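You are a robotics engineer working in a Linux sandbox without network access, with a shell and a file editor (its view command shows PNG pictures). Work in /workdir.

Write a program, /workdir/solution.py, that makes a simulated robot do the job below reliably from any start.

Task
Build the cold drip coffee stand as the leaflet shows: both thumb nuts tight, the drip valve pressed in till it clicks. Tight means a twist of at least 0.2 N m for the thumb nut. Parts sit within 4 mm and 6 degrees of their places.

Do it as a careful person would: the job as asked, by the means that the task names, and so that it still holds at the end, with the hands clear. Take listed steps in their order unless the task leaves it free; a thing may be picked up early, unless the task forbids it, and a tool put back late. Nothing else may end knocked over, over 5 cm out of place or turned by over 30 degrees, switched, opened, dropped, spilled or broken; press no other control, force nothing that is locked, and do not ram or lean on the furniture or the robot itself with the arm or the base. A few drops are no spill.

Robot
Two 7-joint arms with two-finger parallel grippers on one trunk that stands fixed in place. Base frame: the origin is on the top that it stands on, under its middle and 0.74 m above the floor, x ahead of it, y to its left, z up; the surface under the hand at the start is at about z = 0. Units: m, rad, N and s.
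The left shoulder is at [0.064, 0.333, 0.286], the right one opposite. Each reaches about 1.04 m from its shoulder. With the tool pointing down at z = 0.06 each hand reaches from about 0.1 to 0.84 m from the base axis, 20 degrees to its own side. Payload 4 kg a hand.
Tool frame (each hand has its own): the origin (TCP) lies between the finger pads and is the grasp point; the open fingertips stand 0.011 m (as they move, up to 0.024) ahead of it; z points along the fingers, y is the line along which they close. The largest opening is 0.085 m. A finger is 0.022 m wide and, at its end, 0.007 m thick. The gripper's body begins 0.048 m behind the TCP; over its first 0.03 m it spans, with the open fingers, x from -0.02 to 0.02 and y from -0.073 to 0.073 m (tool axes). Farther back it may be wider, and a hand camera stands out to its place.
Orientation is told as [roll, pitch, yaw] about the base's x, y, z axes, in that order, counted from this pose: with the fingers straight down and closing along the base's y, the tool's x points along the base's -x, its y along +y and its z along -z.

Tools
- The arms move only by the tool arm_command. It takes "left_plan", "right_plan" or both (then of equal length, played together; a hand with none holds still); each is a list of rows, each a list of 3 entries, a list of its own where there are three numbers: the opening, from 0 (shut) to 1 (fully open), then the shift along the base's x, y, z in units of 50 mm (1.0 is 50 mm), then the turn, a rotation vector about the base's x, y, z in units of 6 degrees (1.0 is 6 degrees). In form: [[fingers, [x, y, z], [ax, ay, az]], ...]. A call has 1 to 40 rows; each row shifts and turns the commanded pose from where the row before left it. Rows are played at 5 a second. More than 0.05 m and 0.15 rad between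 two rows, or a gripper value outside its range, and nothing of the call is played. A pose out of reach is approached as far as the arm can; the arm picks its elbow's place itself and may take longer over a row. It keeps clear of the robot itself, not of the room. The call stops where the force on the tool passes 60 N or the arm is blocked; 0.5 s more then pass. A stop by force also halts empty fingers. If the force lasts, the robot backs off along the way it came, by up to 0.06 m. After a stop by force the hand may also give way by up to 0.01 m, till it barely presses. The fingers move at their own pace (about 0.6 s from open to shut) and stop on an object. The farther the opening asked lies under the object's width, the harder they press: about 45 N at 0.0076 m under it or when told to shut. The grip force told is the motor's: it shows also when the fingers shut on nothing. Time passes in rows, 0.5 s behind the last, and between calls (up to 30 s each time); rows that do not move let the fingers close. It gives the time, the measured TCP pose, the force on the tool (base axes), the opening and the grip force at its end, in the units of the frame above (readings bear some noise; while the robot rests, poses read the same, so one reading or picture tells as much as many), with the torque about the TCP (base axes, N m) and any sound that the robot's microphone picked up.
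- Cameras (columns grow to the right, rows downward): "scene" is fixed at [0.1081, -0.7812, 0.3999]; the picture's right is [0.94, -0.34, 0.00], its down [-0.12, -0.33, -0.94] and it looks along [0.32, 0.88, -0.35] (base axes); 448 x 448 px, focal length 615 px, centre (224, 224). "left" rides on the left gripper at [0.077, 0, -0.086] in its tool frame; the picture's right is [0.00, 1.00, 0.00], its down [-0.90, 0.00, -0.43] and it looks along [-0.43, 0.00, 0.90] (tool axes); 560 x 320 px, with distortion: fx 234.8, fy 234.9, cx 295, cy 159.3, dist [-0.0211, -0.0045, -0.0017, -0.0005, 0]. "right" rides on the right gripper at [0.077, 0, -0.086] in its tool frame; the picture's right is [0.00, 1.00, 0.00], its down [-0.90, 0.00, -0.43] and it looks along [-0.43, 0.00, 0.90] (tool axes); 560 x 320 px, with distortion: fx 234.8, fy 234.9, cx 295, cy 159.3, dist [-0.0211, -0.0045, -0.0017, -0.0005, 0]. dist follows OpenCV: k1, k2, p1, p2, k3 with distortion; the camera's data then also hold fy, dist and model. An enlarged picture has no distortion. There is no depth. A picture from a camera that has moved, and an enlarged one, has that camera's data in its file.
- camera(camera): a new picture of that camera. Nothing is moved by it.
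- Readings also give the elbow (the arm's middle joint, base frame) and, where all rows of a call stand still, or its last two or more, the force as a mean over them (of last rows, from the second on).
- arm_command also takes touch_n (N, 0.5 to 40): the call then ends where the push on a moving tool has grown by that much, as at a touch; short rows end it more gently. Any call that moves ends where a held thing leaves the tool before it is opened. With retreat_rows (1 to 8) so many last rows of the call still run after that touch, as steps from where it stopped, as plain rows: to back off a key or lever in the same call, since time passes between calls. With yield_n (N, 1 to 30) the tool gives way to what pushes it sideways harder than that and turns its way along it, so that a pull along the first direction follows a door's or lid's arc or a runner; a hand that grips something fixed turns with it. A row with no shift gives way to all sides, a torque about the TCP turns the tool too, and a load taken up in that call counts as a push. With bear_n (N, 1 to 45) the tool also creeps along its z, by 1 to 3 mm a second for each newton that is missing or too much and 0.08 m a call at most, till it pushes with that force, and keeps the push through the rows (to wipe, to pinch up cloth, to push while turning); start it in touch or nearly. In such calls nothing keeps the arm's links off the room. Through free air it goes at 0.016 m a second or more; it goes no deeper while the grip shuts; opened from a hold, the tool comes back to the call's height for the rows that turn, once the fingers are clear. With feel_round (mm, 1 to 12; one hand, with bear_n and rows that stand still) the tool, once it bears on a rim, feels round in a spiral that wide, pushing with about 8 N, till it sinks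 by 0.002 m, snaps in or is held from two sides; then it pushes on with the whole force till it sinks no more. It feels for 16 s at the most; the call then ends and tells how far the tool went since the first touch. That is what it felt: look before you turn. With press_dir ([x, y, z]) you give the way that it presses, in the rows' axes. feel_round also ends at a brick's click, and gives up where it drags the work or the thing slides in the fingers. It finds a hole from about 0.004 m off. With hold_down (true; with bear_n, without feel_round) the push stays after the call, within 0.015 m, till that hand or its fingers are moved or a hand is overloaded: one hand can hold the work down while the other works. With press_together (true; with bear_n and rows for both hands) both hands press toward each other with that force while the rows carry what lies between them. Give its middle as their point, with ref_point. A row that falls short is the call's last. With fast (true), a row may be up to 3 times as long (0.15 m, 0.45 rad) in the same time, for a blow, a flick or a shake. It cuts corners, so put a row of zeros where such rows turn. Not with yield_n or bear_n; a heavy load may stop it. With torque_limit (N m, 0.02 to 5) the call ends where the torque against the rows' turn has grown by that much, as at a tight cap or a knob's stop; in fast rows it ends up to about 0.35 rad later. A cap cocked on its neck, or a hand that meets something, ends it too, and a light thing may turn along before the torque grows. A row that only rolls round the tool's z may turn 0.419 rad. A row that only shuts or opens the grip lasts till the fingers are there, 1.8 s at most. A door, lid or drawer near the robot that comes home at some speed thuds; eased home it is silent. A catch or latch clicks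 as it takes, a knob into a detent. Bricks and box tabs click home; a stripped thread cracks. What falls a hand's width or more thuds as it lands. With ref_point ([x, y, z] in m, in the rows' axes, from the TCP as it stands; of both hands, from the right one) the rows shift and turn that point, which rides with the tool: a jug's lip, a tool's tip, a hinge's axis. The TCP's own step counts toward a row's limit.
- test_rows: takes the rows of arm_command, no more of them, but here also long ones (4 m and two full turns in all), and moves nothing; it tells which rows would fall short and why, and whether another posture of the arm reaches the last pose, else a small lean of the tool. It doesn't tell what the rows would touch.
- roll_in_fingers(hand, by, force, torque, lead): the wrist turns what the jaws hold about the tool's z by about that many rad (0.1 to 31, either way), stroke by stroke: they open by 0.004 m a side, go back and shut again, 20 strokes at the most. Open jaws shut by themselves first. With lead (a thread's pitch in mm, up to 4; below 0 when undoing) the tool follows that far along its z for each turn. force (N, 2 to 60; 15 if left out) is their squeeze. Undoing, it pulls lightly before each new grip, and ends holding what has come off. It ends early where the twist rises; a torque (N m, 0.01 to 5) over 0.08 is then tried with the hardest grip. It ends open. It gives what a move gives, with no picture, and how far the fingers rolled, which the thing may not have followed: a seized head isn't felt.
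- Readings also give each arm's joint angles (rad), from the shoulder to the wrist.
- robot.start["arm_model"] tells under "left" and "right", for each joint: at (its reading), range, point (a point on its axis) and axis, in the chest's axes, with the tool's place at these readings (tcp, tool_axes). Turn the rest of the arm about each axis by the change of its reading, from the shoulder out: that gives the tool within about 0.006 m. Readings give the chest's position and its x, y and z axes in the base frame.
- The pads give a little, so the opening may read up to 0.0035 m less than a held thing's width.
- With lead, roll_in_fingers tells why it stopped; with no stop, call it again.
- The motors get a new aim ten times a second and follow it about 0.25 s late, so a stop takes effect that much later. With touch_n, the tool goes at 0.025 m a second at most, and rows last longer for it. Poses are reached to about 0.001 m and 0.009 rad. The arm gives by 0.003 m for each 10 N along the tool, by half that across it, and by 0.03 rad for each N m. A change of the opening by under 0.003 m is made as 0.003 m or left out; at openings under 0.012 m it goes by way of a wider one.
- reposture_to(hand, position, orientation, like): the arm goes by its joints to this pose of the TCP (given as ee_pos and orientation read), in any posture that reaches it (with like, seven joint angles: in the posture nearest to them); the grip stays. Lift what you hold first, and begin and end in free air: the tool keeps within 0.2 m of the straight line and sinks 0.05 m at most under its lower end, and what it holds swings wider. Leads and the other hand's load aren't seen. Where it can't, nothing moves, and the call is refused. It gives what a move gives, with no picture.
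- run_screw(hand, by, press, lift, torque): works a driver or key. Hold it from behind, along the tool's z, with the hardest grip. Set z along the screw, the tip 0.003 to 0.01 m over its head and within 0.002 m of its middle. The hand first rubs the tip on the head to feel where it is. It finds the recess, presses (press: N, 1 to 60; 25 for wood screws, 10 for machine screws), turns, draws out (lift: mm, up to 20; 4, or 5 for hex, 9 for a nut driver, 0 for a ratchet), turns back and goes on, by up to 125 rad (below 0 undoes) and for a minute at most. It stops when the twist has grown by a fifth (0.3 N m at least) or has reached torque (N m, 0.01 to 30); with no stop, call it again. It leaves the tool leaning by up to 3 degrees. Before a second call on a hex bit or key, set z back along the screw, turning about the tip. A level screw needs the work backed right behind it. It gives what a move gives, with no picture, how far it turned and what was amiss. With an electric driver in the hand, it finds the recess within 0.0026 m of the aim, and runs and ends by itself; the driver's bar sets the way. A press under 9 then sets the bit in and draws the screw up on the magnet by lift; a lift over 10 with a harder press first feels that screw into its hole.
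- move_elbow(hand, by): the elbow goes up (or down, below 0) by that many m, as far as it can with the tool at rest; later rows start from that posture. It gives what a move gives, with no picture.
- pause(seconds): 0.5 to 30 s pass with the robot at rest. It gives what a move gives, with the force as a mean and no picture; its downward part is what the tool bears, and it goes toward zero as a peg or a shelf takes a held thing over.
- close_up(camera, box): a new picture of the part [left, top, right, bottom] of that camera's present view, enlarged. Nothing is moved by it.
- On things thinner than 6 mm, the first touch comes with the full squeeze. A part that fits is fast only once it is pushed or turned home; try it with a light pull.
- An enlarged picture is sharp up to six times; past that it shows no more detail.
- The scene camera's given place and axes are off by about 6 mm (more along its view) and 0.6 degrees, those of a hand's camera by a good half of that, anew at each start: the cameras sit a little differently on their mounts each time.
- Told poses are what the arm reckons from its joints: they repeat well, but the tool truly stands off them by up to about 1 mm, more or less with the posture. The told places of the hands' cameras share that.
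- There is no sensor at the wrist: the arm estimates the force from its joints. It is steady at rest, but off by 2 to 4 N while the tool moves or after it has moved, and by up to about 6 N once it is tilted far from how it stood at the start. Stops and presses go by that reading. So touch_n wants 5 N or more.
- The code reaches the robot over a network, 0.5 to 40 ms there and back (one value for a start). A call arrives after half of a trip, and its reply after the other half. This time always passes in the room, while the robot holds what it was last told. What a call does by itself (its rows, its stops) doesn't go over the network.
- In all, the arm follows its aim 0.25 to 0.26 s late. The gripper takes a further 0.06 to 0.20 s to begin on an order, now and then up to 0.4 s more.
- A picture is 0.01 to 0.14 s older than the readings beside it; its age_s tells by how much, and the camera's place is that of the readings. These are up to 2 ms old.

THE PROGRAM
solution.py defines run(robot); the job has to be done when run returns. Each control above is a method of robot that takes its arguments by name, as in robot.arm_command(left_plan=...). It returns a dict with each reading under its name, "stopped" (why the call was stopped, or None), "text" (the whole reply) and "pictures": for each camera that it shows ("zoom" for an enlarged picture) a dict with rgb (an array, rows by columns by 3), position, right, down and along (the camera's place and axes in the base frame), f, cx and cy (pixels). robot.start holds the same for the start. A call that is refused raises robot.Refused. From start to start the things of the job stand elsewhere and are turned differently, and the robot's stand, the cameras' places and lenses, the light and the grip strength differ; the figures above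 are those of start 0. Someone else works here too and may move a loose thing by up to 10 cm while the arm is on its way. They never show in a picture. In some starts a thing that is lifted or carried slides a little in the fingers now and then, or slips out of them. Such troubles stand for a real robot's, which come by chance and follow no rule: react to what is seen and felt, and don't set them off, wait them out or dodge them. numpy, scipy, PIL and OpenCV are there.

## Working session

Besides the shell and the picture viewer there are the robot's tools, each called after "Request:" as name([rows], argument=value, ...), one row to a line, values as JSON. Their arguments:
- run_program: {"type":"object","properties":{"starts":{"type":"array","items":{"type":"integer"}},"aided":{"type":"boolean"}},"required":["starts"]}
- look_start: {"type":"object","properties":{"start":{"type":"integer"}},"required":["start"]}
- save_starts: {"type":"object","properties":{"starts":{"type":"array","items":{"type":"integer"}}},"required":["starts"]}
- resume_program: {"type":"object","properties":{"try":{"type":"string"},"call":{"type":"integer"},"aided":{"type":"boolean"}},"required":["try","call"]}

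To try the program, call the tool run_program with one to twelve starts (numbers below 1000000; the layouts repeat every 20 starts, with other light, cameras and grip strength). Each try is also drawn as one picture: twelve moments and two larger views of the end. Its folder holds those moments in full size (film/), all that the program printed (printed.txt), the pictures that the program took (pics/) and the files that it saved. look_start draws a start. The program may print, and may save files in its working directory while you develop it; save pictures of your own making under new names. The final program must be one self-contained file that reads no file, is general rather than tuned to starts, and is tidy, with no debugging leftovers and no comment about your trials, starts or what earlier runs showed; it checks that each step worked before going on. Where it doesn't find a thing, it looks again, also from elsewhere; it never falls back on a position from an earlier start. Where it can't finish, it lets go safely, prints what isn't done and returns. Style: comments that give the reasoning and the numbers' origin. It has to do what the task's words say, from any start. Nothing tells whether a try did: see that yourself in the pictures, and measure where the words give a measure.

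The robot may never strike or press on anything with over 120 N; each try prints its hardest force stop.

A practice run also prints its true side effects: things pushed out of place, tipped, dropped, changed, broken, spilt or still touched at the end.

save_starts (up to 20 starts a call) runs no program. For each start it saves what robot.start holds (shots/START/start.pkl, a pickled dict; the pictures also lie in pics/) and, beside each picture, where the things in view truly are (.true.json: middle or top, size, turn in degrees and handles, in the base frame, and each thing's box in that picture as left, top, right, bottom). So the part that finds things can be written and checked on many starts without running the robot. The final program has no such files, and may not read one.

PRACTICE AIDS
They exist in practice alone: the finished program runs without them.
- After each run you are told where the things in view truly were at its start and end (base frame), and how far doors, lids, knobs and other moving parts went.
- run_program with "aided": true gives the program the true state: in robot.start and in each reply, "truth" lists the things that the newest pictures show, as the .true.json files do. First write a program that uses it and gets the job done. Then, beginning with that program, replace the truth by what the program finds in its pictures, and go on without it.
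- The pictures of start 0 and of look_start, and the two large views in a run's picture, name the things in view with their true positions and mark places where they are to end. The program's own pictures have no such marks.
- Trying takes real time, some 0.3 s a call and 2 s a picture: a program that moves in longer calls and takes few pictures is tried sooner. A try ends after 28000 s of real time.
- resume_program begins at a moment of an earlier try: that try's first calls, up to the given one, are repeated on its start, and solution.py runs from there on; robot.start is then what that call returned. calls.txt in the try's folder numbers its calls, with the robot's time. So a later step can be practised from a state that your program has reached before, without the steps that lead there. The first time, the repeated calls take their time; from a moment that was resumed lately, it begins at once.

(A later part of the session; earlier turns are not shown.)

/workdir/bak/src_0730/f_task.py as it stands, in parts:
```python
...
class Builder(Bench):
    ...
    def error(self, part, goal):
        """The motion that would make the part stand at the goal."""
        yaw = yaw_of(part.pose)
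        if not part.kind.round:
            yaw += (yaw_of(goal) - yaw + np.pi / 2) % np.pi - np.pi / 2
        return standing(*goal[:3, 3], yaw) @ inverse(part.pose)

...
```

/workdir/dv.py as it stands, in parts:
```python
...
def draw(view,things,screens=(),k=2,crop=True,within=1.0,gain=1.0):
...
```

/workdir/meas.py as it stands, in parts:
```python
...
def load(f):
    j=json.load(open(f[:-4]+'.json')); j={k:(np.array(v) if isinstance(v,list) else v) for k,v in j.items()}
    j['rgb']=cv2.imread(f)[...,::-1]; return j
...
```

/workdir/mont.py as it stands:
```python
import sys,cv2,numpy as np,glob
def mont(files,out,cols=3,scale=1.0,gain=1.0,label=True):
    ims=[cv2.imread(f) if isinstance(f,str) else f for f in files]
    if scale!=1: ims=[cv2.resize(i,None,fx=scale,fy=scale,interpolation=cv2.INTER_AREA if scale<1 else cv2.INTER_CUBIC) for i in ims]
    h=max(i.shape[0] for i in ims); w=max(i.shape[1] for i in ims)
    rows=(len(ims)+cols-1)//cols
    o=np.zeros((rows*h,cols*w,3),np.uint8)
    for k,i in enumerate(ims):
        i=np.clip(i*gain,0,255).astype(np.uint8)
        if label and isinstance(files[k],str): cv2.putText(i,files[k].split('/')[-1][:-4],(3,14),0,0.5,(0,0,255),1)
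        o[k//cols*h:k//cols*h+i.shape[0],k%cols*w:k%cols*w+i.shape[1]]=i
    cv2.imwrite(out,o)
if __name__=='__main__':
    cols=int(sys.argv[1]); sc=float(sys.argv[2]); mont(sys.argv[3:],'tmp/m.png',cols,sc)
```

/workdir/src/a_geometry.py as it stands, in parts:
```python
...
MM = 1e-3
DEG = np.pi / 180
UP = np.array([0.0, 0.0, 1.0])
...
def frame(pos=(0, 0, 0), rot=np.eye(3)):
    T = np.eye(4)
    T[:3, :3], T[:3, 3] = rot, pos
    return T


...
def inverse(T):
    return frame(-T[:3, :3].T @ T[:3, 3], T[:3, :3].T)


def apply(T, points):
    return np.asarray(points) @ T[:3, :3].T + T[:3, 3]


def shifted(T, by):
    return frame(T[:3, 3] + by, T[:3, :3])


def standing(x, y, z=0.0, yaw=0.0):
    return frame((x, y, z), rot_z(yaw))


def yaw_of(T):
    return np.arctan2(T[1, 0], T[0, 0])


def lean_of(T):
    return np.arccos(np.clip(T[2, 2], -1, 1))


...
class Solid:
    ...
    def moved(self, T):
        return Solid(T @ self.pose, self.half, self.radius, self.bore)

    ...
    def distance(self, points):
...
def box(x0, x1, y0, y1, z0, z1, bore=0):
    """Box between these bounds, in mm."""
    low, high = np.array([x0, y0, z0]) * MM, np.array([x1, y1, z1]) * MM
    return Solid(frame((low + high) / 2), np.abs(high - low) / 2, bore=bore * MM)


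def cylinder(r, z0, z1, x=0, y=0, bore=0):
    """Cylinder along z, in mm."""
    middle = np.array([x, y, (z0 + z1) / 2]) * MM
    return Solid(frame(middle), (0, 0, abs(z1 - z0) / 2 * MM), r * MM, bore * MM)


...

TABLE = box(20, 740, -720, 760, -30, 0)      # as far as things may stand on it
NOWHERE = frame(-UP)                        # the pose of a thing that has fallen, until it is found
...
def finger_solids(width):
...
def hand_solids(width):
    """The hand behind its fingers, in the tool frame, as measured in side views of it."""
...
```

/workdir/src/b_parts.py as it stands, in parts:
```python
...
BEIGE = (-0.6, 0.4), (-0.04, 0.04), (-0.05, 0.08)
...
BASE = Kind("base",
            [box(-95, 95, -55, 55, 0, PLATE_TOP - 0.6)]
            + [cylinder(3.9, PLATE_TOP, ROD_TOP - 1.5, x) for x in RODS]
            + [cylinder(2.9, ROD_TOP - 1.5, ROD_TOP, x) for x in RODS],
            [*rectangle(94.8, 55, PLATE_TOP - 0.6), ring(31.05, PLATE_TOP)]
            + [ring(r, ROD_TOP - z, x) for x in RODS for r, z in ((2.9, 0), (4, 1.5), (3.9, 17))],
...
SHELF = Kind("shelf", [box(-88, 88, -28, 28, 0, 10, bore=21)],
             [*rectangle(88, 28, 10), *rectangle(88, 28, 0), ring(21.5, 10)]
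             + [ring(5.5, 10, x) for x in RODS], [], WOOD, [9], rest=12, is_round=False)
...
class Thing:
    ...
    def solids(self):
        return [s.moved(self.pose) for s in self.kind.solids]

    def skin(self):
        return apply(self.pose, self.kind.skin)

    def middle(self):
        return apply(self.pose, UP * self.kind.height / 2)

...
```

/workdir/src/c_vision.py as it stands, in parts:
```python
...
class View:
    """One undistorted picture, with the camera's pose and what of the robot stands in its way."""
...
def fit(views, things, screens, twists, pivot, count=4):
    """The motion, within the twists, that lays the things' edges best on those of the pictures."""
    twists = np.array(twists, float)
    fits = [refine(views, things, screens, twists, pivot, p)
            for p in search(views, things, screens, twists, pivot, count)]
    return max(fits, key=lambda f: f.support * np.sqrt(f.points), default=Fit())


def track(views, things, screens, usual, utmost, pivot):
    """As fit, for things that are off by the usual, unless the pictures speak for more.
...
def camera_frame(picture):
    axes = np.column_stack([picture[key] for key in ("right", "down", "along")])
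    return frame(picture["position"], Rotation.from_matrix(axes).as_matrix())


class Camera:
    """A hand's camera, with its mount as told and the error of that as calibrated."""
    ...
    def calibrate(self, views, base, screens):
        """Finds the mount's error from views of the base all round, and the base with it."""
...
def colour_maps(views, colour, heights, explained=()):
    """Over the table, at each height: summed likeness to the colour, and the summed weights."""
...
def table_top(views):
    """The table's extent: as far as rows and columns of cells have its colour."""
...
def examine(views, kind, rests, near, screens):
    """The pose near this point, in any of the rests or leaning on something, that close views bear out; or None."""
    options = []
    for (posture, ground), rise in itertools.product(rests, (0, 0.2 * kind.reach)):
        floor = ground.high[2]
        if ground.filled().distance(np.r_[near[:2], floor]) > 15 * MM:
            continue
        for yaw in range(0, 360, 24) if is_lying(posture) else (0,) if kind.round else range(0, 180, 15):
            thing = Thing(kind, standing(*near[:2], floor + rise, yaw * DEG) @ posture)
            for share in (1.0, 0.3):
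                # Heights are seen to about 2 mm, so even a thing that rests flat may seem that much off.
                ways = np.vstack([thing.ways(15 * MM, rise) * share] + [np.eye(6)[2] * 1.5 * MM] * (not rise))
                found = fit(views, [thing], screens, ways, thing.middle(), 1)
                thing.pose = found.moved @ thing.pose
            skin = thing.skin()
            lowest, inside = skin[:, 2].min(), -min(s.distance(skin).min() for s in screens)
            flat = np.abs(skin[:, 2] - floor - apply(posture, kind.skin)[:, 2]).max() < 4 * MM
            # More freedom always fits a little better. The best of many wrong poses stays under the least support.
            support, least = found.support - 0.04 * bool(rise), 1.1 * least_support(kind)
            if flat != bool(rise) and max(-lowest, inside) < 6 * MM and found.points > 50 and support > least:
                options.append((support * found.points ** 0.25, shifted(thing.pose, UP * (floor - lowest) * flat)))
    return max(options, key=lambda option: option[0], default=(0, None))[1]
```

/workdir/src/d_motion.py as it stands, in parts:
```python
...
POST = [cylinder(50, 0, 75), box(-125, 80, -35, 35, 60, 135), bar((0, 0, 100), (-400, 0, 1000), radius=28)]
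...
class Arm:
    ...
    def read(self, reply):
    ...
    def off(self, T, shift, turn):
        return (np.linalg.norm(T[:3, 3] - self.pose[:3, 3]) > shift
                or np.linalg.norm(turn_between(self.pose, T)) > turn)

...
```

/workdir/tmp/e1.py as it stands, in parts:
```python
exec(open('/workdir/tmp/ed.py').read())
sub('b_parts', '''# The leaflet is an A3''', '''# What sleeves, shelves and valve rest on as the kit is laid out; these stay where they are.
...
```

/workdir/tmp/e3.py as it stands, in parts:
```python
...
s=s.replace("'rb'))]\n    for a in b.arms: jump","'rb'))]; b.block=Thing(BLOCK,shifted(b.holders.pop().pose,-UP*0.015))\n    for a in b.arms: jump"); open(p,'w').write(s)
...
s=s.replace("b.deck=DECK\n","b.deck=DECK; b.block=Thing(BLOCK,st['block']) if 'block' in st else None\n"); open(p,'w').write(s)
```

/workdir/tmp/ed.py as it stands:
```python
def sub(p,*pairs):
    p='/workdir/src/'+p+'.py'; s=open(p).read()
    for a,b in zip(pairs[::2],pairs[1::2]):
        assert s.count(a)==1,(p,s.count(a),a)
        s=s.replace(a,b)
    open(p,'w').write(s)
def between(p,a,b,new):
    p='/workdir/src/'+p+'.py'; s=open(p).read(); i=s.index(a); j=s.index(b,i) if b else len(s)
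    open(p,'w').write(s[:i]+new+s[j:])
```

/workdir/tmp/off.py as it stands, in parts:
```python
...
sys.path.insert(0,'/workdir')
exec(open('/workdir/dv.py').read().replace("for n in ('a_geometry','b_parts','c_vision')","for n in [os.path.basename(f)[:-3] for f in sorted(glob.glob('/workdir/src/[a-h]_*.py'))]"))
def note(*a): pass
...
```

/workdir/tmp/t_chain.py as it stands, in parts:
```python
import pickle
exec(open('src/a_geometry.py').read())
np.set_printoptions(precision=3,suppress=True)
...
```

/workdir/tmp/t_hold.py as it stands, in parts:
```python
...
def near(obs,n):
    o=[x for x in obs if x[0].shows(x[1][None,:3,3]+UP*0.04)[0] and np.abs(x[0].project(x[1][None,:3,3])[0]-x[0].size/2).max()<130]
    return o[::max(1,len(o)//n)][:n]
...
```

```bash
cd /workdir && ls runs/037_start148/pics | tail -150 | tr '\n' ' '; cat runs/037_start148/pics/$(ls runs/037_start148/pics | grep json | tail -1); sed -n '520,600p' runs/037_start148/calls.txt | tr '\n' ';'; sed -n 40,80p dv.py
```

```text
505_zoom.json 505_zoom.png 511_zoom.json 511_zoom.png 513_zoom.json 513_zoom.png 517_zoom.json 517_zoom.png 519_zoom.json 519_zoom.png 523_zoom.json 523_zoom.png 528_zoom.json 528_zoom.png 536_zoom.json 536_zoom.png 539_zoom.json 539_zoom.png 541_zoom.json 541_zoom.png 545_zoom.json 545_zoom.png 547_zoom.json 547_zoom.png 552_zoom.json 552_zoom.png 554_zoom.json 554_zoom.png 558_zoom.json 558_zoom.png 560_zoom.json 560_zoom.png 565_zoom.json 565_zoom.png 569_zoom.json 569_zoom.png 576_zoom.json 576_zoom.png 580_zoom.json 580_zoom.png 582_zoom.json 582_zoom.png 586_zoom.json 586_zoom.png 588_zoom.json 588_zoom.png 593_zoom.json 593_zoom.png 595_zoom.json 595_zoom.png 599_zoom.json 599_zoom.png 601_zoom.json 601_zoom.png 605_zoom.json 605_zoom.png 610_zoom.json 610_zoom.png 617_zoom.json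 617_zoom.png 620_zoom.json 620_zoom.png 622_zoom.json 622_zoom.png 625_zoom.json 625_zoom.png 628_zoom.json 628_zoom.png 633_zoom.json 633_zoom.png 635_zoom.json 635_zoom.png 639_zoom.json 639_zoom.png 641_zoom.json 641_zoom.png 645_zoom.json 645_zoom.png 650_zoom.json 650_zoom.png 658_zoom.json 658_zoom.png 661_zoom.json 661_zoom.png 663_zoom.json 663_zoom.png 665_zoom.json 665_zoom.png 668_zoom.json 668_zoom.png 673_zoom.json 673_zoom.png 675_zoom.json 675_zoom.png 679_zoom.json 679_zoom.png 681_zoom.json 681_zoom.png 686_zoom.json 686_zoom.png 690_zoom.json 690_zoom.png 697_zoom.json 697_zoom.png 700_zoom.json 700_zoom.png 702_zoom.json 702_zoom.png 706_zoom.json 706_zoom.png 708_zoom.json 708_zoom.png 714_zoom.json 714_zoom.png 716_zoom.json 716_zoom.png 720_zoom.json 720_zoom.png 722_zoom.json 722_zoom.png 726_zoom.json 726_zoom.png 730_zoom.json 730_zoom.png 738_zoom.json 738_zoom.png 741_zoom.json 741_zoom.png 743_zoom.json 743_zoom.png 747_zoom.json 747_zoom.png 749_zoom.json 749_zoom.png 754_zoom.json 754_zoom.png 756_zoom.json 756_zoom.png 760_zoom.json 760_zoom.png 762_zoom.json 762_zoom.png 766_zoom.json 766_zoom.png 771_zoom.json 771_zoom.png 780_zoom.json 780_zoom.png 785_zoom.json 785_zoom.png {"position": [0.3509, 0.2983, 0.1406], "right": [-0.8137, 0.5813, -0.008], "down": [0.5742, 0.8015, -0.1669], "along": [-0.0907, -0.1404, -0.9859], "f": 280.2, "cx": 280.7, "cy": 197.0, "age_s": 0.027}520 1110.9 s move_elbow;521 1112.8 s reposture_to;522 1114.1 s arm_command;523 1117.5 s arm_command;524 1118.3 s move_elbow;525 1118.4 s close_up;526 1119.4 s arm_command;527 1122.6 s arm_command;528 1122.7 s close_up;529 1125.3 s arm_command;530 1125.3 s close_up;531 1128.3 s arm_command;532 1129.2 s move_elbow;533 1130.9 s reposture_to;534 1131.0 s close_up;535 1133.7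 s arm_command;536 1133.7 s close_up;537 1137.9 s arm_command;538 1138.7 s move_elbow;539 1140.7 s reposture_to;540 1143.1 s arm_command;541 1143.1 s close_up;542 1145.8 s arm_command;543 1145.8 s close_up;544 1148.6 s arm_command;545 1149.4 s move_elbow;546 1151.3 s reposture_to;547 1151.3 s close_up;548 1154.0 s arm_command;549 1154.0 s close_up;550 1171.2 s arm_command;551 1172.9 s arm_command;552 1174.9 s move_elbow;553 1175.0 s close_up;554 1183.7 s arm_command;555 1186.6 s arm_command;556 1188.6 s move_elbow;557 1188.6 s close_up;558 1218.1 s arm_command;559 1218.9 s move_elbow;560 1220.6 s reposture_to;561 1221.8 s arm_command;562 1229.2 s arm_command;563 1231.1 s move_elbow;564 1231.1 s close_up;565 1232.1 s arm_command;566 1240.6 s arm_command;567 1240.6 s close_up;568 1243.3 s arm_command;569 1243.3 s close_up;570 1246.1 s arm_command;571 1246.1 s close_up;572 1248.8 s arm_command;573 1250.6 s reposture_to;574 1250.6 s close_up;575 1254.7 s arm_command;576 1255.5 s move_elbow;577 1257.5 s reposture_to;578 1259.9 s arm_command;579 1259.9 s close_up;580 1262.5 s arm_command;581 1262.6 s close_up;582 1265.4 s arm_command;583 1266.2 s move_elbow;584 1268.1 s reposture_to;585 1268.1 s close_up;586 1270.8 s arm_command;587 1270.8 s close_up;588 1288.1 s arm_command;589 1289.8 s arm_command;590 1291.8 s move_elbow;591 1291.9 s close_up;592 1300.6 s arm_command;593 1303.5 s arm_command;594 1304.6 s move_elbow;595 1306.7 s reposture_to;596 1306.7 s close_up;597 1335.8 s arm_command;598 1336.6 s move_elbow;599 1338.2 s reposture_to;600 1339.5 s arm_command;        for x,y in zip(*px(p)): cv2.circle(im,(int(x),int(y)),2,c,-1)
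    return im

_st=pickle.load(open('/workdir/shots/0/start.pkl','rb'))
CH={h:Chain(_st,h) for h in HANDS}
def robot_solids(hand,tool,angles,width=0.085):
    front=[s.moved(tool) for s in finger_solids(width)+[s for s in hand_solids(width) if s.high[2]>-0.07]]
    c=CH[hand]; el=c.forward(angles)[1]; wr=tool[:3,3]-c.hand*tool[:3,2]
    return front+[bar(c.shoulder/MM,el/MM,radius=55),bar(el/MM,wr/MM,radius=50),cylinder(52,0,335,60,330),cylinder(52,0,335,60,-330),cylinder(50,0,135)]
def calibrate(views,base,screens):
    ms=[]
    for v in views:
        f=fit([v],[base],screens,np.vstack([on_table(8*MM,2*DEG),[0,0,5*MM,0,0,0]]),base.pose[:3,3])
        ms.append(Match(v,[Thing(base.kind,f.moved@base.pose)],screens,0.8*MM))
        ms[-1].points=apply(inverse(f.moved),ms[-1].points)
    n=len(views); c=base.pose[:3,3]
    def res(p):
        E=motion(p[:6],np.zeros(3)); B=motion(np.array([p[6],p[7],0,0,0,p[8]]),c)
        return np.concatenate([m.residuals(motion(np.r_[p[9+3*i:12+3*i],0,0,0],c)@B,m.view.pose@E) for i,m in enumerate(ms)])
    p,err=solve(res,np.concatenate([m.share for m in ms]),np.r_[[3*MM]*3,[0.35*DEG]*3,10*MM,10*MM,3*DEG,[0.15*MM]*(3*n)],8)
    return p,err,ms,res(p)
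def calibrated(s,tags=('wide','zoom','cal')):
    import os
    d=load_run(s); th=truth_things(d['truth']); out=[]
    fn=f'/workdir/tmp/cal_{s}.pkl'; E=pickle.load(open(fn,'rb')) if os.path.exists(fn) else {}
    for hand in HANDS:
        if hand not in E: E[hand]=motion(calibrate(views_of(d,hand,('cal',))[0],th[0],solids_of(th[1:]))[0][:6],np.zeros(3))
        vs=views_of(d,hand,tags)[0]
        for v in vs: v.pose=v.pose@E[hand]
        out+=vs
    pickle.dump(E,open(fn,'wb'))
    return out,th

KK={k.name:k for k in list(KN.values())+[LEAFLET]}
def load_log(run): return {l['n']:l for l in pickle.load(open(glob.glob(f'/workdir/runs/{run}*/log.pkl')[0],'rb'))}
def logview(l):
    v=l['view']; return View(v,v['pose'],[Solid(*s) for s in v['robot']])
def logthings(l,moved=False): return [Thing(KK[n],(l['moved'] if moved else np.eye(4))@p) for n,p in l['things']]
def over(view,edges,pose,k=4,centre=None,half=(70,60),gain=1.0,col=(0,0,255)):
    """edges: list of edge arrays in the frame pose"""
    P=apply(pose,np.vstack(edges)[:,:3]); uv=view.project(P)
```

```bash
cd /workdir && P=runs/037_start148/pics; python3 mont.py 3 0.8 $P/565_zoom.png $P/569_zoom.png $P/576_zoom.png $P/605_zoom.png $P/610_zoom.png $P/617_zoom.png && for n in 565 569 576; do cat $P/${n}_zoom.json; echo; done; ls $P | grep png | tr '\n' ' ' | sed 's/_zoom.png//g' | cut -c1-800
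```

```text
{"position": [0.1714, 0.2398, 0.3158], "right": [-0.0058, 1.0, -0.0061], "down": [0.7624, 0.0084, 0.6471], "along": [0.6471, -0.0009, -0.7625], "f": 475.0, "cx": 290.0, "cy": 308.3, "age_s": 0.026}
{"position": [0.3121, 0.1015, 0.3159], "right": [-1.0, -0.0004, 0.0025], "down": [0.0014, 0.7605, 0.6494], "along": [-0.0022, 0.6494, -0.7605], "f": 433.3, "cx": 263.1, "cy": 299.6, "age_s": 0.024}
{"position": [0.4162, 0.3847, 0.2211], "right": [0.8076, -0.5897, -0.0013], "down": [-0.4149, -0.5698, 0.7094], "along": [-0.4191, -0.5723, -0.7048], "f": 507.1, "cx": 277.4, "cy": 238.0, "age_s": 0.032}
000_left.png 000_right.png 000_scene.png 015 019 023 025 030 033 039 042 047 049 054 057 059 063 070 072 076 078 081 088 094 097 102 103 105 109 125 127 132 137 140 146 147 149 153 168 170 174 179 182 187 188 196 210 212 220 226 229 233 234 237 241 254 260 269 274 277 281 282 284 290 301 306 312 317 320 325 326 329 334 346 349 358 363 367 371 372 375 380 390 395 398 403 406 411 412 414 418 430 435 438 443 446 448 449 451 455 470 474 481 487 497 499 502 505 511 513 517 519 523 528 536 539 541 545 547 552 554 558 560 565 569 576 580 582 586 588 593 595 599 601 605 610 617 620 622 625 628 633 635 639 641 645 650 658 661 663 665 668 673 675 679 681 686 690 697 700 702 706 708 714 716 720 722 726 730 738 741 743 747 749 754 756 760 762 766 771 780 785 
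```

View /workdir/tmp/m.png

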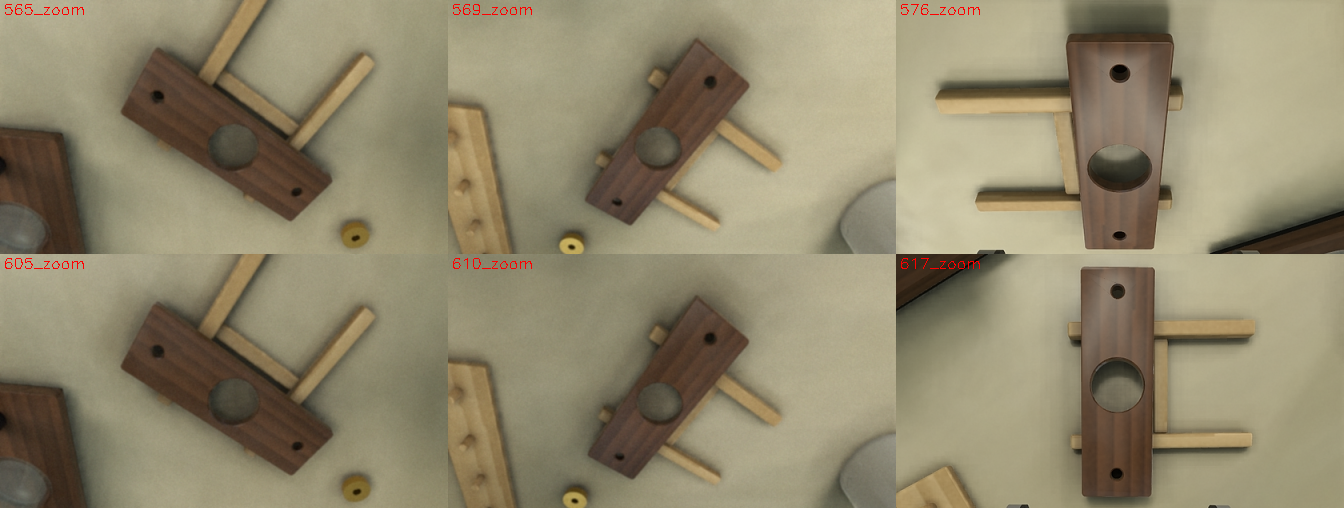

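```bash
cd /workdir && cat > tmp/un.py <<'EOF'
exec(open('/workdir/tmp/off.py').read())
import json
class Pics:
    """pictures of an unaided run, with the cameras calibrated anew"""
    def __init__(s,run,base):
        s.d=glob.glob(f'/workdir/runs/{run}*')[0]; s.P={}
        for fn in sorted(glob.glob(s.d+'/pics/*_zoom.json')):
            n=int(os.path.basename(fn).split('_')[0]); s.P[n]=fn
        s.ns=sorted(s.P); s.base=Thing(BASE,standing(base[0],base[1],0,base[2]*DEG)); s.E={}
        fn=s.d+'/cal.pkl'
        if os.path.exists(fn): s.E,s.base.pose=pickle.load(open(fn,'rb')); return
        for hand,ns in (('right',s.ns[10:16]),('left',s.ns[16:22])):
            c=Camera.__new__(Camera); c.error=np.eye(4)
            print(hand,c.calibrate([s.view(n) for n in ns],s.base,[]),c.error[:3,3]/MM); s.E[hand]=c.error
        pickle.dump((s.E,s.base.pose),open(fn,'wb'))
    def view(s,n,hand=None,width=0.085):
        p=json.load(open(s.P[n])); p['rgb']=cv2.imread(s.P[n][:-4]+'png')[...,::-1]; C=camera_frame(p)
        M=frame([0.077,0,-0.086],np.array([[0,1,0],[-0.902,0,-0.431],[-0.431,0,0.902]]).T); T=C@inverse(M)
        rob=[x.moved(T) for x in finger_solids(width)+[x for x in hand_solids(width) if x.high[2]>-0.07]]+POST+[cylinder(52,0,335,60,330),cylinder(52,0,335,60,-330)]
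        return View(p,C@(s.E[hand] if hand else np.eye(4)),rob)
EOF
cat > tmp/t_148.py <<'EOF'
exec(open('/workdir/tmp/un.py').read())
R=Pics('037_start148',(0.394,0.036,175))
vs=[R.view(n,'left') for n in (565,569)]; kind=SHELF; near=np.array([.311,.241,.017])
rests=[(frame(UP*kind.rest),TABLE),(kind.postures[0],TABLE)]; screens=R.base.solids()
for (posture, ground), rise in itertools.product(rests, (0, 0.2 * kind.reach)):
    floor=0; out=[]
    for yaw in range(0,180,15):
        thing = Thing(kind, standing(*near[:2], floor + rise, yaw * DEG) @ posture)
        for share in (1.0, 0.3):
            ways = np.vstack([thing.ways(15 * MM, rise) * share] + [np.eye(6)[2] * 1.5 * MM] * (not rise))
            found = fit(vs, [thing], screens, ways, thing.middle(), 1); thing.pose = found.moved @ thing.pose
        out.append((round(found.support,2),found.points,(thing.middle()/MM).round(1).tolist(),round(yaw_of(thing.pose)/DEG,1),round(lean_of(thing.pose)/DEG,1)))
    print(posture[2,3],rise,sorted(out)[::-1][:3])
P=examine(vs,kind,rests,near,screens); print(P)
t=Thing(kind,P); v=R.view(576,'left',0.07); f=track([v],[t],screens,t.ways(1.5*MM),t.ways(10*MM),t.middle()); print(f.support,f.points,(f.moved@P-P)[:3,3]/MM)
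cv2.imwrite('tmp/m.png',np.vstack([draw(x,[t],crop=False) for x in vs+[v]]))
EOF
python3 tmp/t_148.py
```

```text
right True [ 0.792 -2.539  1.155]
left True [-0.516 -1.912 -2.107]
0.012 0 [(np.float64(0.59), 528, [311.2, 240.4, 18.7], np.float64(54.2), np.float64(0.0)), (np.float64(0.59), 528, [311.2, 240.4, 18.7], np.float64(54.2), np.float64(0.0)), (np.float64(0.29), 512, [311.1, 240.7, 18.6], np.float64(62.8), np.float64(0.0))]
0.012 0.01849648615278048 [(np.float64(0.6), 528, [311.2, 240.5, 18.8], np.float64(54.3), np.float64(1.6)), (np.float64(0.59), 528, [311.2, 240.4, 18.7], np.float64(54.2), np.float64(0.9)), (np.float64(0.29), 496, [315.8, 239.1, 9.5], np.float64(60.0), np.float64(19.9))]
-0.0 0 [(np.float64(0.34), 528, [314.0, 240.0, 10.0], np.float64(54.5), np.float64(0.0)), (np.float64(0.25), 528, [311.1, 245.5, 7.7], np.float64(53.2), np.float64(0.0)), (np.float64(0.25), 512, [317.1, 239.6, 5.5], np.float64(62.5), np.float64(0.0))]
-0.0 0.01849648615278048 [(np.float64(0.6), 528, [311.2, 240.5, 18.8], np.float64(54.3), np.float64(1.6)), (np.float64(0.59), 528, [311.2, 240.4, 18.7], np.float64(54.2), np.float64(0.9)), (np.float64(0.32), 496, [314.8, 241.3, -3.1], np.float64(59.4), np.float64(31.4))]
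[[ 0.585 -0.811  0.     0.311]
 [ 0.811  0.585  0.     0.24 ]
 [ 0.     0.     1.     0.   ]
 [ 0.     0.     0.     1.   ]]
0.40593357189124757 224 [ 0.405 -0.711  0.   ]
```

```bash
cd /workdir && P=runs/037_start149/pics; ls $P | grep png | tr '\n' ' ' | sed 's/_zoom.png//g' | cut -c400-900; echo; sed -n '620,685p' runs/037_start149/calls.txt | tr '\n' ';'; python3 mont.py 4 0.6 $(ls $P/*zoom.png | tail -36 | head -24)
```

```text
4 436 440 446 452 455 459 460 462 466 481 486 489 494 497 500 501 503 507 522 524 529 532 536 538 540 542 547 549 553 555 562 564 569 574 577 579 581 584 589 591 595 597 603 605 611 614 616 618 620 625 627 631 633 640 642 647 650 652 654 656 661 663 667 670 676 678 681 686 689 694 700 707 709 713 715 719 721 725 727 731 733 737 740 

620 1385.0 s close_up;621 1388.5 s arm_command;622 1388.6 s close_up;623 1407.8 s arm_command;624 1411.1 s arm_command;625 1411.1 s close_up;626 1412.3 s arm_command;627 1413.5 s arm_command;628 1414.6 s arm_command;629 1420.9 s arm_command;630 1420.9 s close_up;631 1422.3 s arm_command;632 1424.4 s arm_command;633 1424.4 s close_up;634 1429.7 s arm_command;635 1430.7 s move_elbow;636 1432.5 s reposture_to;637 1432.5 s close_up;638 1433.7 s arm_command;639 1434.8 s arm_command;640 1435.9 s arm_command;641 1443.0 s arm_command;642 1444.3 s arm_command;643 1444.3 s close_up;644 1446.7 s arm_command;645 1455.4 s arm_command;646 1457.1 s arm_command;647 1459.2 s move_elbow;648 1461.4 s reposture_to;649 1463.8 s arm_command;650 1463.9 s close_up;651 1466.5 s arm_command;652 1466.5 s close_up;653 1469.3 s arm_command;654 1470.1 s move_elbow;655 1472.0 s reposture_to;656 1472.0 s close_up;657 1474.6 s arm_command;658 1474.6 s close_up;659 1478.6 s arm_command;660 1480.0 s move_elbow;661 1482.1 s reposture_to;662 1482.1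 s close_up;663 1484.7 s arm_command;664 1484.7 s close_up;665 1487.6 s arm_command;666 1488.4 s move_elbow;667 1490.0 s reposture_to;668 1490.1 s close_up;669 1492.7 s arm_command;670 1492.7 s close_up;671 1496.7 s arm_command;672 1498.1 s move_elbow;673 1500.2 s reposture_to;674 1500.2 s close_up;675 1502.8 s arm_command;676 1502.9 s close_up;677 1505.7 s arm_command;678 1506.5 s move_elbow;679 1506.5 s close_up;680 1509.2 s arm_command;681 1511.1 s reposture_to;682 1511.1 s close_up;683 1516.1 s arm_command;684 1516.9 s move_elbow;685 1518.7 s reposture_to;
```

View /workdir/tmp/m.png

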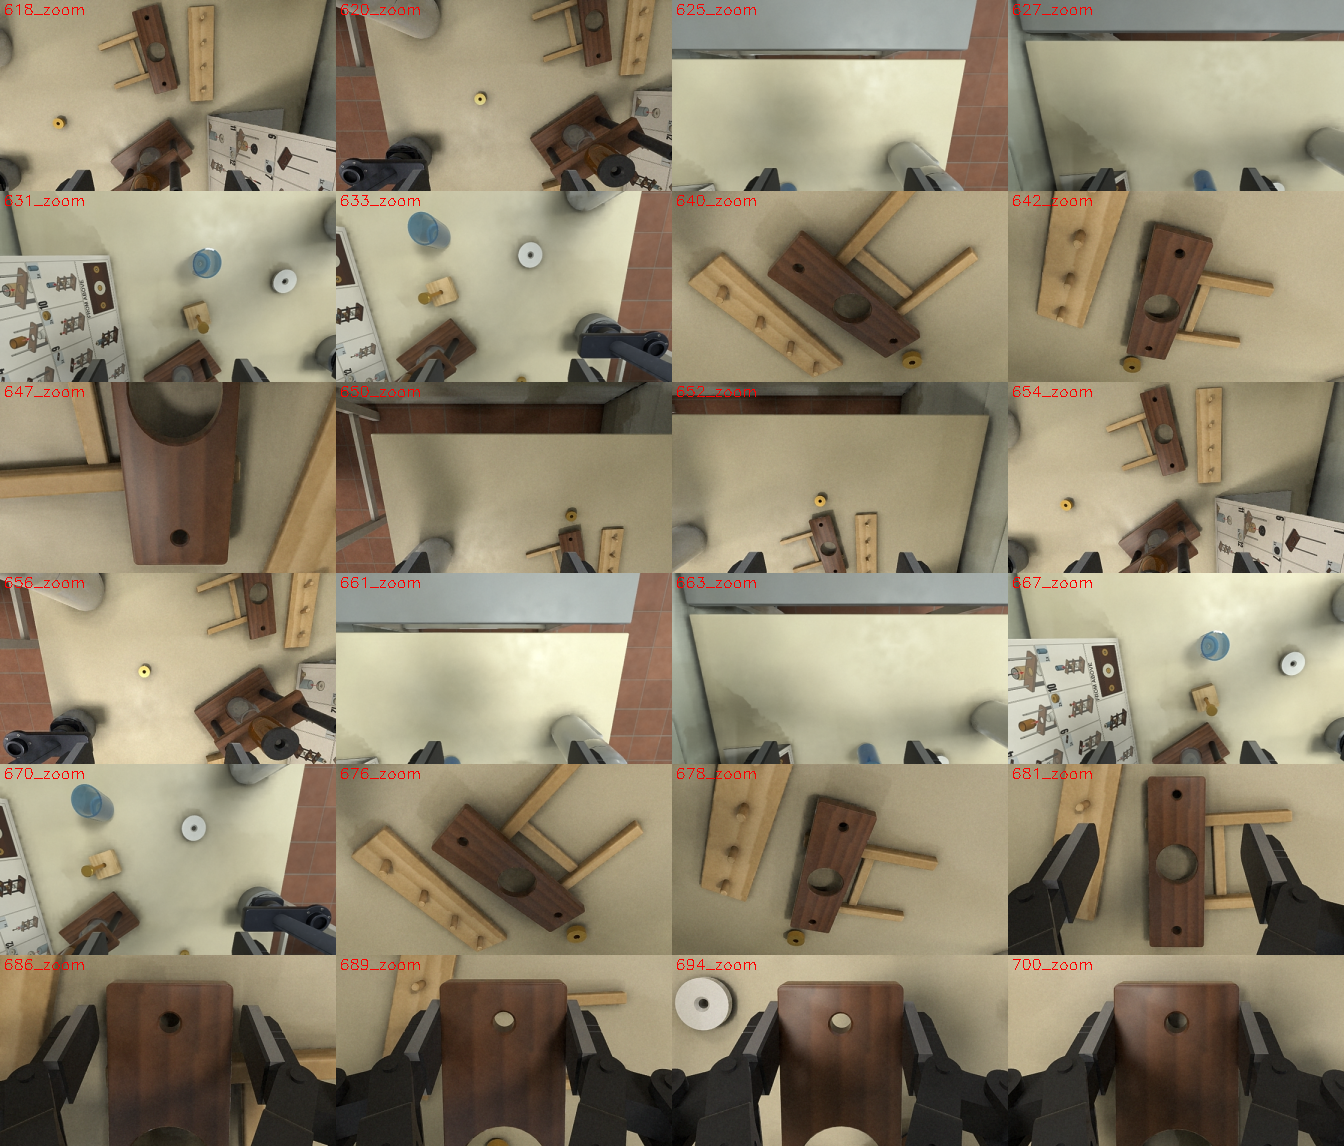

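View /workdir/runs/037_start151/film.png

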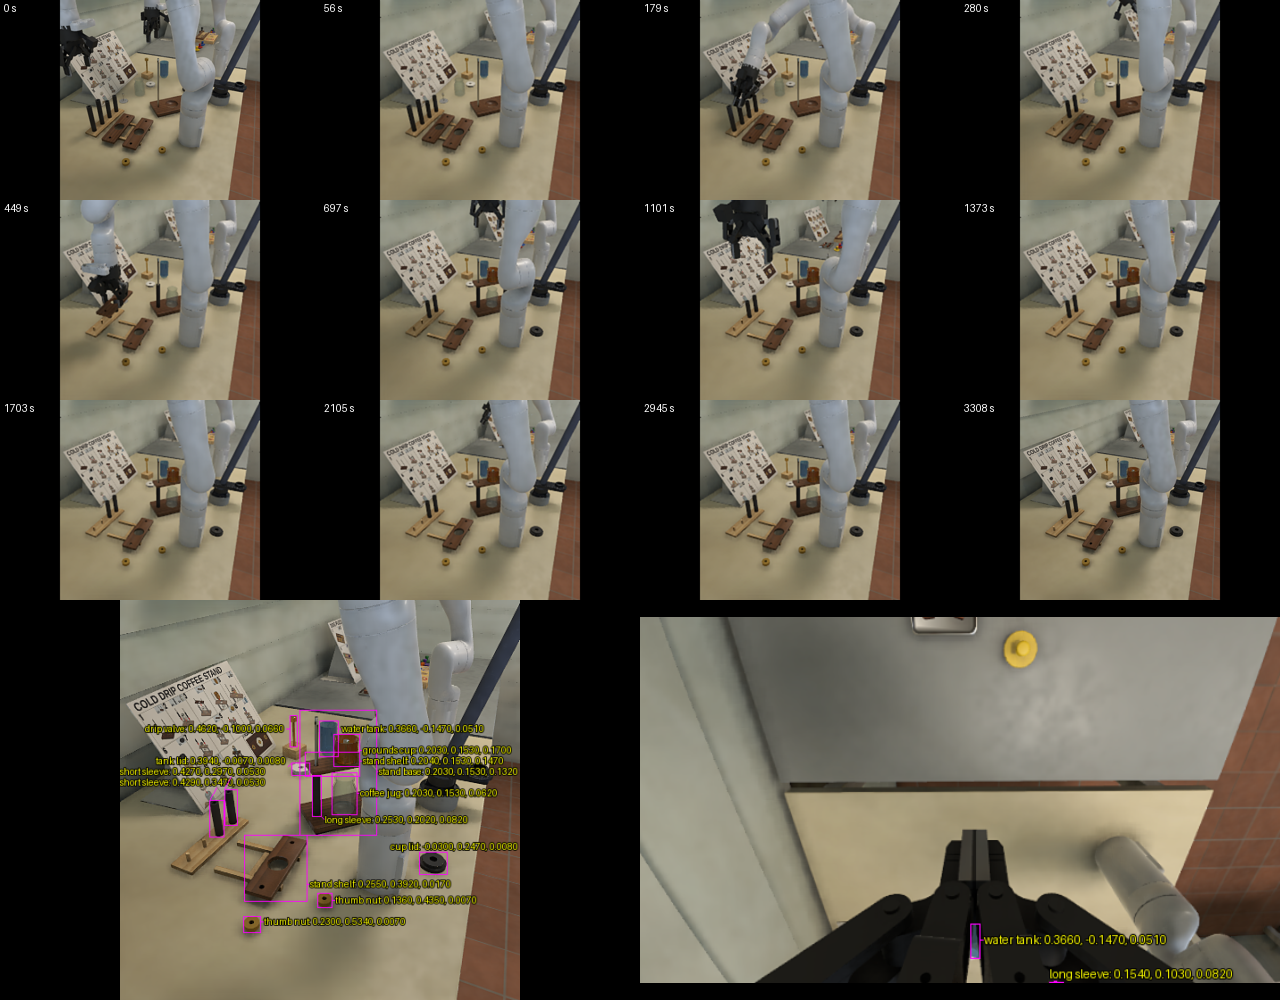

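```bash
cd /workdir && P=runs/037_start151/pics; ls $P | grep png | tr '\n' ' ' | sed 's/_zoom.png//g' | cut -c300-1500; python3 mont.py 4 0.6 $(ls $P/*zoom.png | sort -t/ -k4 -n | tail -24)
```

```text
96 1098 1103 1105 1109 1111 1113 1117 1122 1124 1127 1130 1132 1134 1138 1140 1145 1147 1151 1153 1160 1163 1166 1168 1175 1180 1184 1186 1188 1191 1196 1198 1201 1205 1208 1215 1217 1221 1226 124 130 138 144 147 149 150 153 157 173 176 184 190 193 196 197 205 217 219 227 232 236 239 240 243 247 260 262 268 273 276 278 279 282 288 299 302 307 312 315 318 319 322 327 340 344 349 354 357 359 360 363 374 377 380 382 385 389 394 396 400 402 410 413 416 419 424 428 433 435 438 441 446 448 451 454 462 465 468 470 478 483 486 488 490 494 499 501 504 507 510 517 519 522 525 527 531 533 538 540 544 546 553 555 560 565 567 572 576 578 581 583 588 590 593 596 601 604 607 611 613 618 622 624 626 629 634 636 639 644 647 652 654 658 660 662 664 666 672 674 678 680 686 688 692 695 697 699 702 706 708 712 714 719 721 725 730 737 739 741 743 745 747 752 755 758 761 766 771 773 776 778 781 787 789 791 795 800 802 804 808 810 817 820 823 827 830 832 834 837 842 844 848 850 852 856 861 865 868 871 876 878 881 883 888 890 893 896 901 904 908 913 916 919 921 925 927 929 933 935 938 943 946 948 952 954 958 961 964 966 968 970 975 977 979 982 989 991 997 
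```

View /workdir/tmp/m.png

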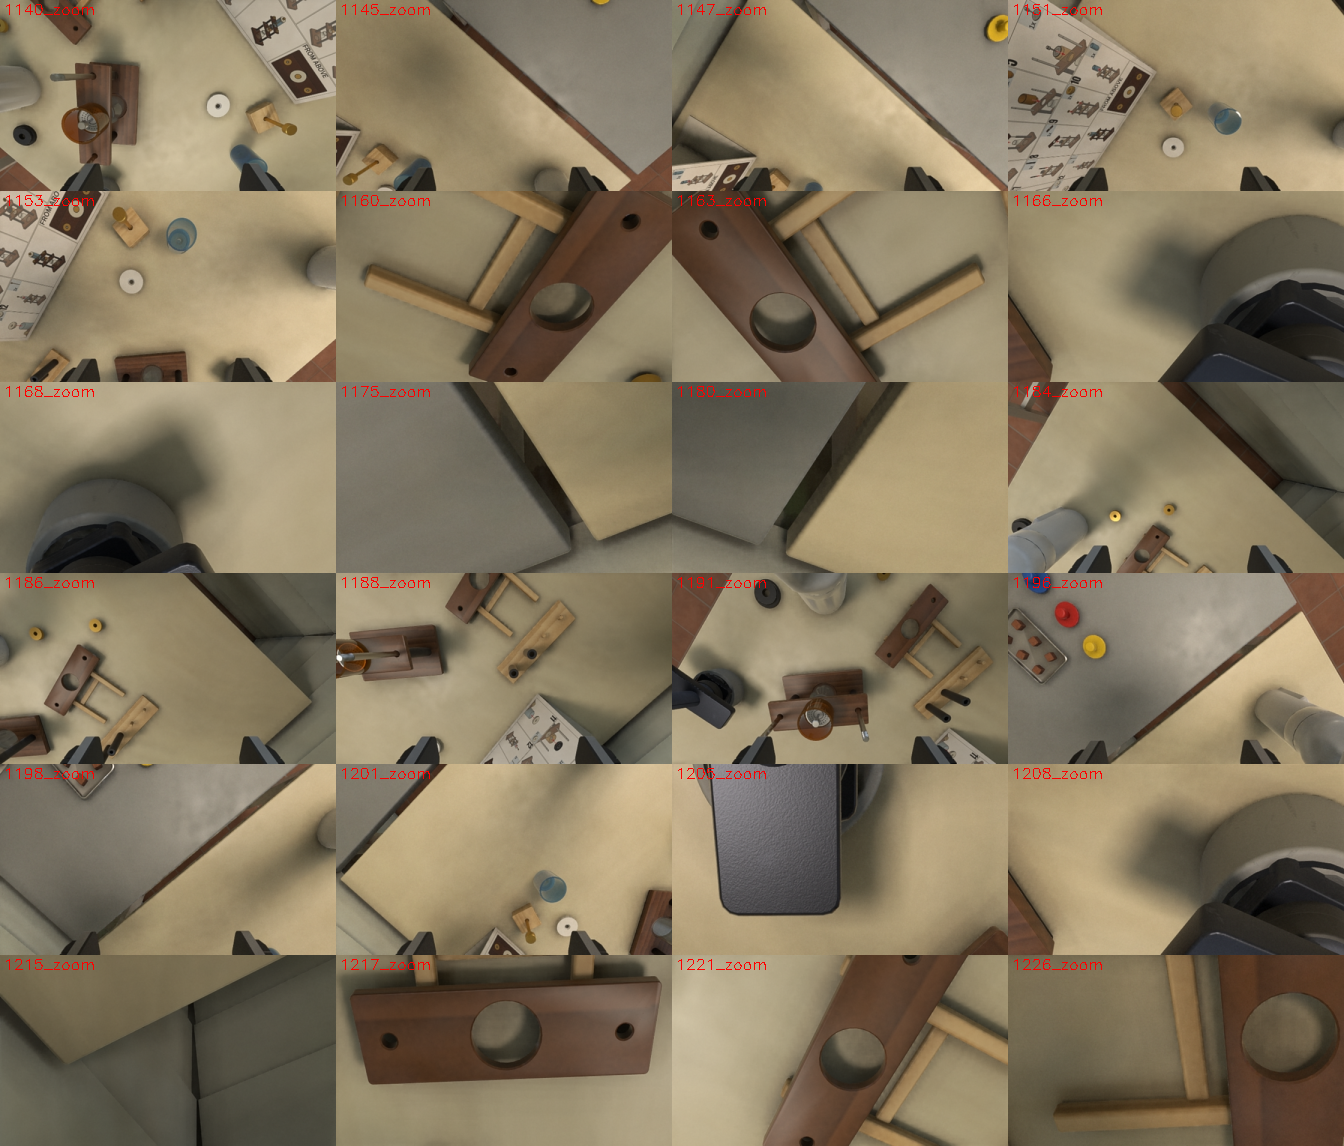

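```bash
cd /workdir && grep -n "TABLE\|GROUND\|box(0, 800" src/[a-h]_*.py | cut -c1-170; python3 - <<'EOF'
exec(open('/workdir/tmp/ed.py').read())
sub('c_vision','''            skin = thing.skin()
            lowest, inside = skin[:, 2].min(), -min(s.distance(skin).min() for s in screens)
            flat = np.abs(skin[:, 2] - floor - apply(posture, kind.skin)[:, 2]).max() < 4 * MM
''','''            skin = thing.skin()
            over = skin[:, 2] - floor - apply(posture, kind.skin)[:, 2]     # how much higher than at rest
            flat, inside = np.abs(over).max() < 4 * MM, -min(s.distance(skin).min() for s in [TABLE, *screens])
''','''            if flat != bool(rise) and max(-lowest, inside) < 6 * MM and found.points > 50 and support > least:
                options.append((support * found.points ** 0.25, shifted(thing.pose, UP * (floor - lowest) * flat)))
''','''            if flat != bool(rise) and inside < 6 * MM and found.points > 50 and support > least:
                options.append((support * found.points ** 0.25, shifted(thing.pose, -UP * over.mean() * flat)))
''')
sub('a_geometry','TABLE = box(20, 740, -720, 760, -30, 0)      # as far as things may stand on it','TABLE = box(-150, 740, -720, 760, -30, 0)    # as far as things may be on it')
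EOF
python3 tmp/t_148.py | tail -5
cat > tmp/t_151.py <<'EOF'
exec(open('/workdir/tmp/un.py').read())
for run,base in (('037_start151',(0.203,0.153,-135)),('037_start148',(0.394,0.036,175)),('037_start149',(0.42,0.06,-144)),('037_start145',(0.317,0.018,-27)),('037_start140',(0.176,0.121,-128)),('037_start141',(0.291,0.04,-2))):
    R=Pics(run,base); vs=[R.view(n,'left') for n in R.ns[2:6]]+[R.view(n,'right') for n in R.ns[6:10]]
    t=table_top(vs); print(run,t.low,t.high)
    if run.endswith('151'):
        like,w=colour_maps(vs,BEIGE,[0.0])[0].transpose(2,0,1); cv2.imwrite('tmp/m.png',np.dstack([like/(w+.01)*255,like/(w+.01)*255,np.minimum(w,3)*80])[::-1,::-1])
EOF
python3 tmp/t_151.py
```

```text
src/a_geometry.py:184:TABLE = box(20, 740, -720, 760, -30, 0)      # as far as things may stand on it
src/c_vision.py:92:        table = (free[2::4, 2::4] > 0) & (TABLE.distance(self.floor) < 1 * MM)
src/c_vision.py:340:GROUND = np.mgrid[TABLE.low[0]:TABLE.high[0]:CELL, TABLE.low[1]:TABLE.high[1]:CELL].transpose(1, 2, 0)
src/c_vision.py:345:    maps = np.zeros((len(heights), *GROUND.shape[:2], 2), np.float32)
src/c_vision.py:350:            uv = view.project(with_height(GROUND, z)).astype(np.float32)
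src/c_vision.py:360:    (x0, y0), (x1, y1) = GROUND[rows[0], columns[0]] / MM, GROUND[rows[-1], columns[-1]] / MM
src/c_vision.py:394:    score[ground.filled().distance(with_height(GROUND, ground.high[2])) > 5 * MM] = 0
src/c_vision.py:396:        score[solid.filled().distance(with_height(GROUND, max(heights[0], ground.high[2] + 5 * MM))) < 3 * MM] = 0
src/c_vision.py:399:    return [(standing(*GROUND[k], 0, yaws[best[k]]), score[k]) for k in peaks]
src/d_motion.py:201:        aloft = solids + [box(0, 800, -800, 800, -100, deck / MM - 20)]
src/f_task.py:23:        self.base, self.leaflet, self.block, self.table = None, None, None, TABLE
[[ 0.585 -0.811  0.     0.311]
 [ 0.811  0.585  0.     0.24 ]
 [ 0.     0.     1.     0.012]
 [ 0.     0.     0.     1.   ]]
0.8409585101637604 224 [ 0.428 -0.085  0.   ]
right True [ 0.829  0.33  -0.313]
left True [3.466 1.461 5.077]
037_start151 [-0.113 -0.5   -0.03 ] [0.738 0.73  0.   ]
037_start148 [-0.093 -0.695 -0.03 ] [0.738 0.735 0.   ]
right True [ 2.144 -2.954 -3.491]
left True [ 6.493 -2.099 -2.241]
037_start149 [-0.093 -0.698 -0.03 ] [0.738 0.74  0.   ]
right True [0.171 0.152 8.083]
left True [ 0.314 -0.722  4.44 ]
037_start145 [-0.15  -0.647 -0.03 ] [0.738 0.733 0.   ]
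right True [-1.486 -2.119  2.786]
left True [ 1.186 -2.051  0.707]
037_start140 [-0.09  -0.502 -0.03 ] [0.738 0.738 0.   ]
right True [-2.145  0.585 -0.942]
left True [0.115 0.478 3.089]
037_start141 [-0.105 -0.633 -0.03 ] [0.738 0.733 0.   ][ WARN:0@2.357] global loadsave.cpp:1063 imwrite_ Unsupported depth image for selected encoder is fallbacked to CV_8U.
```

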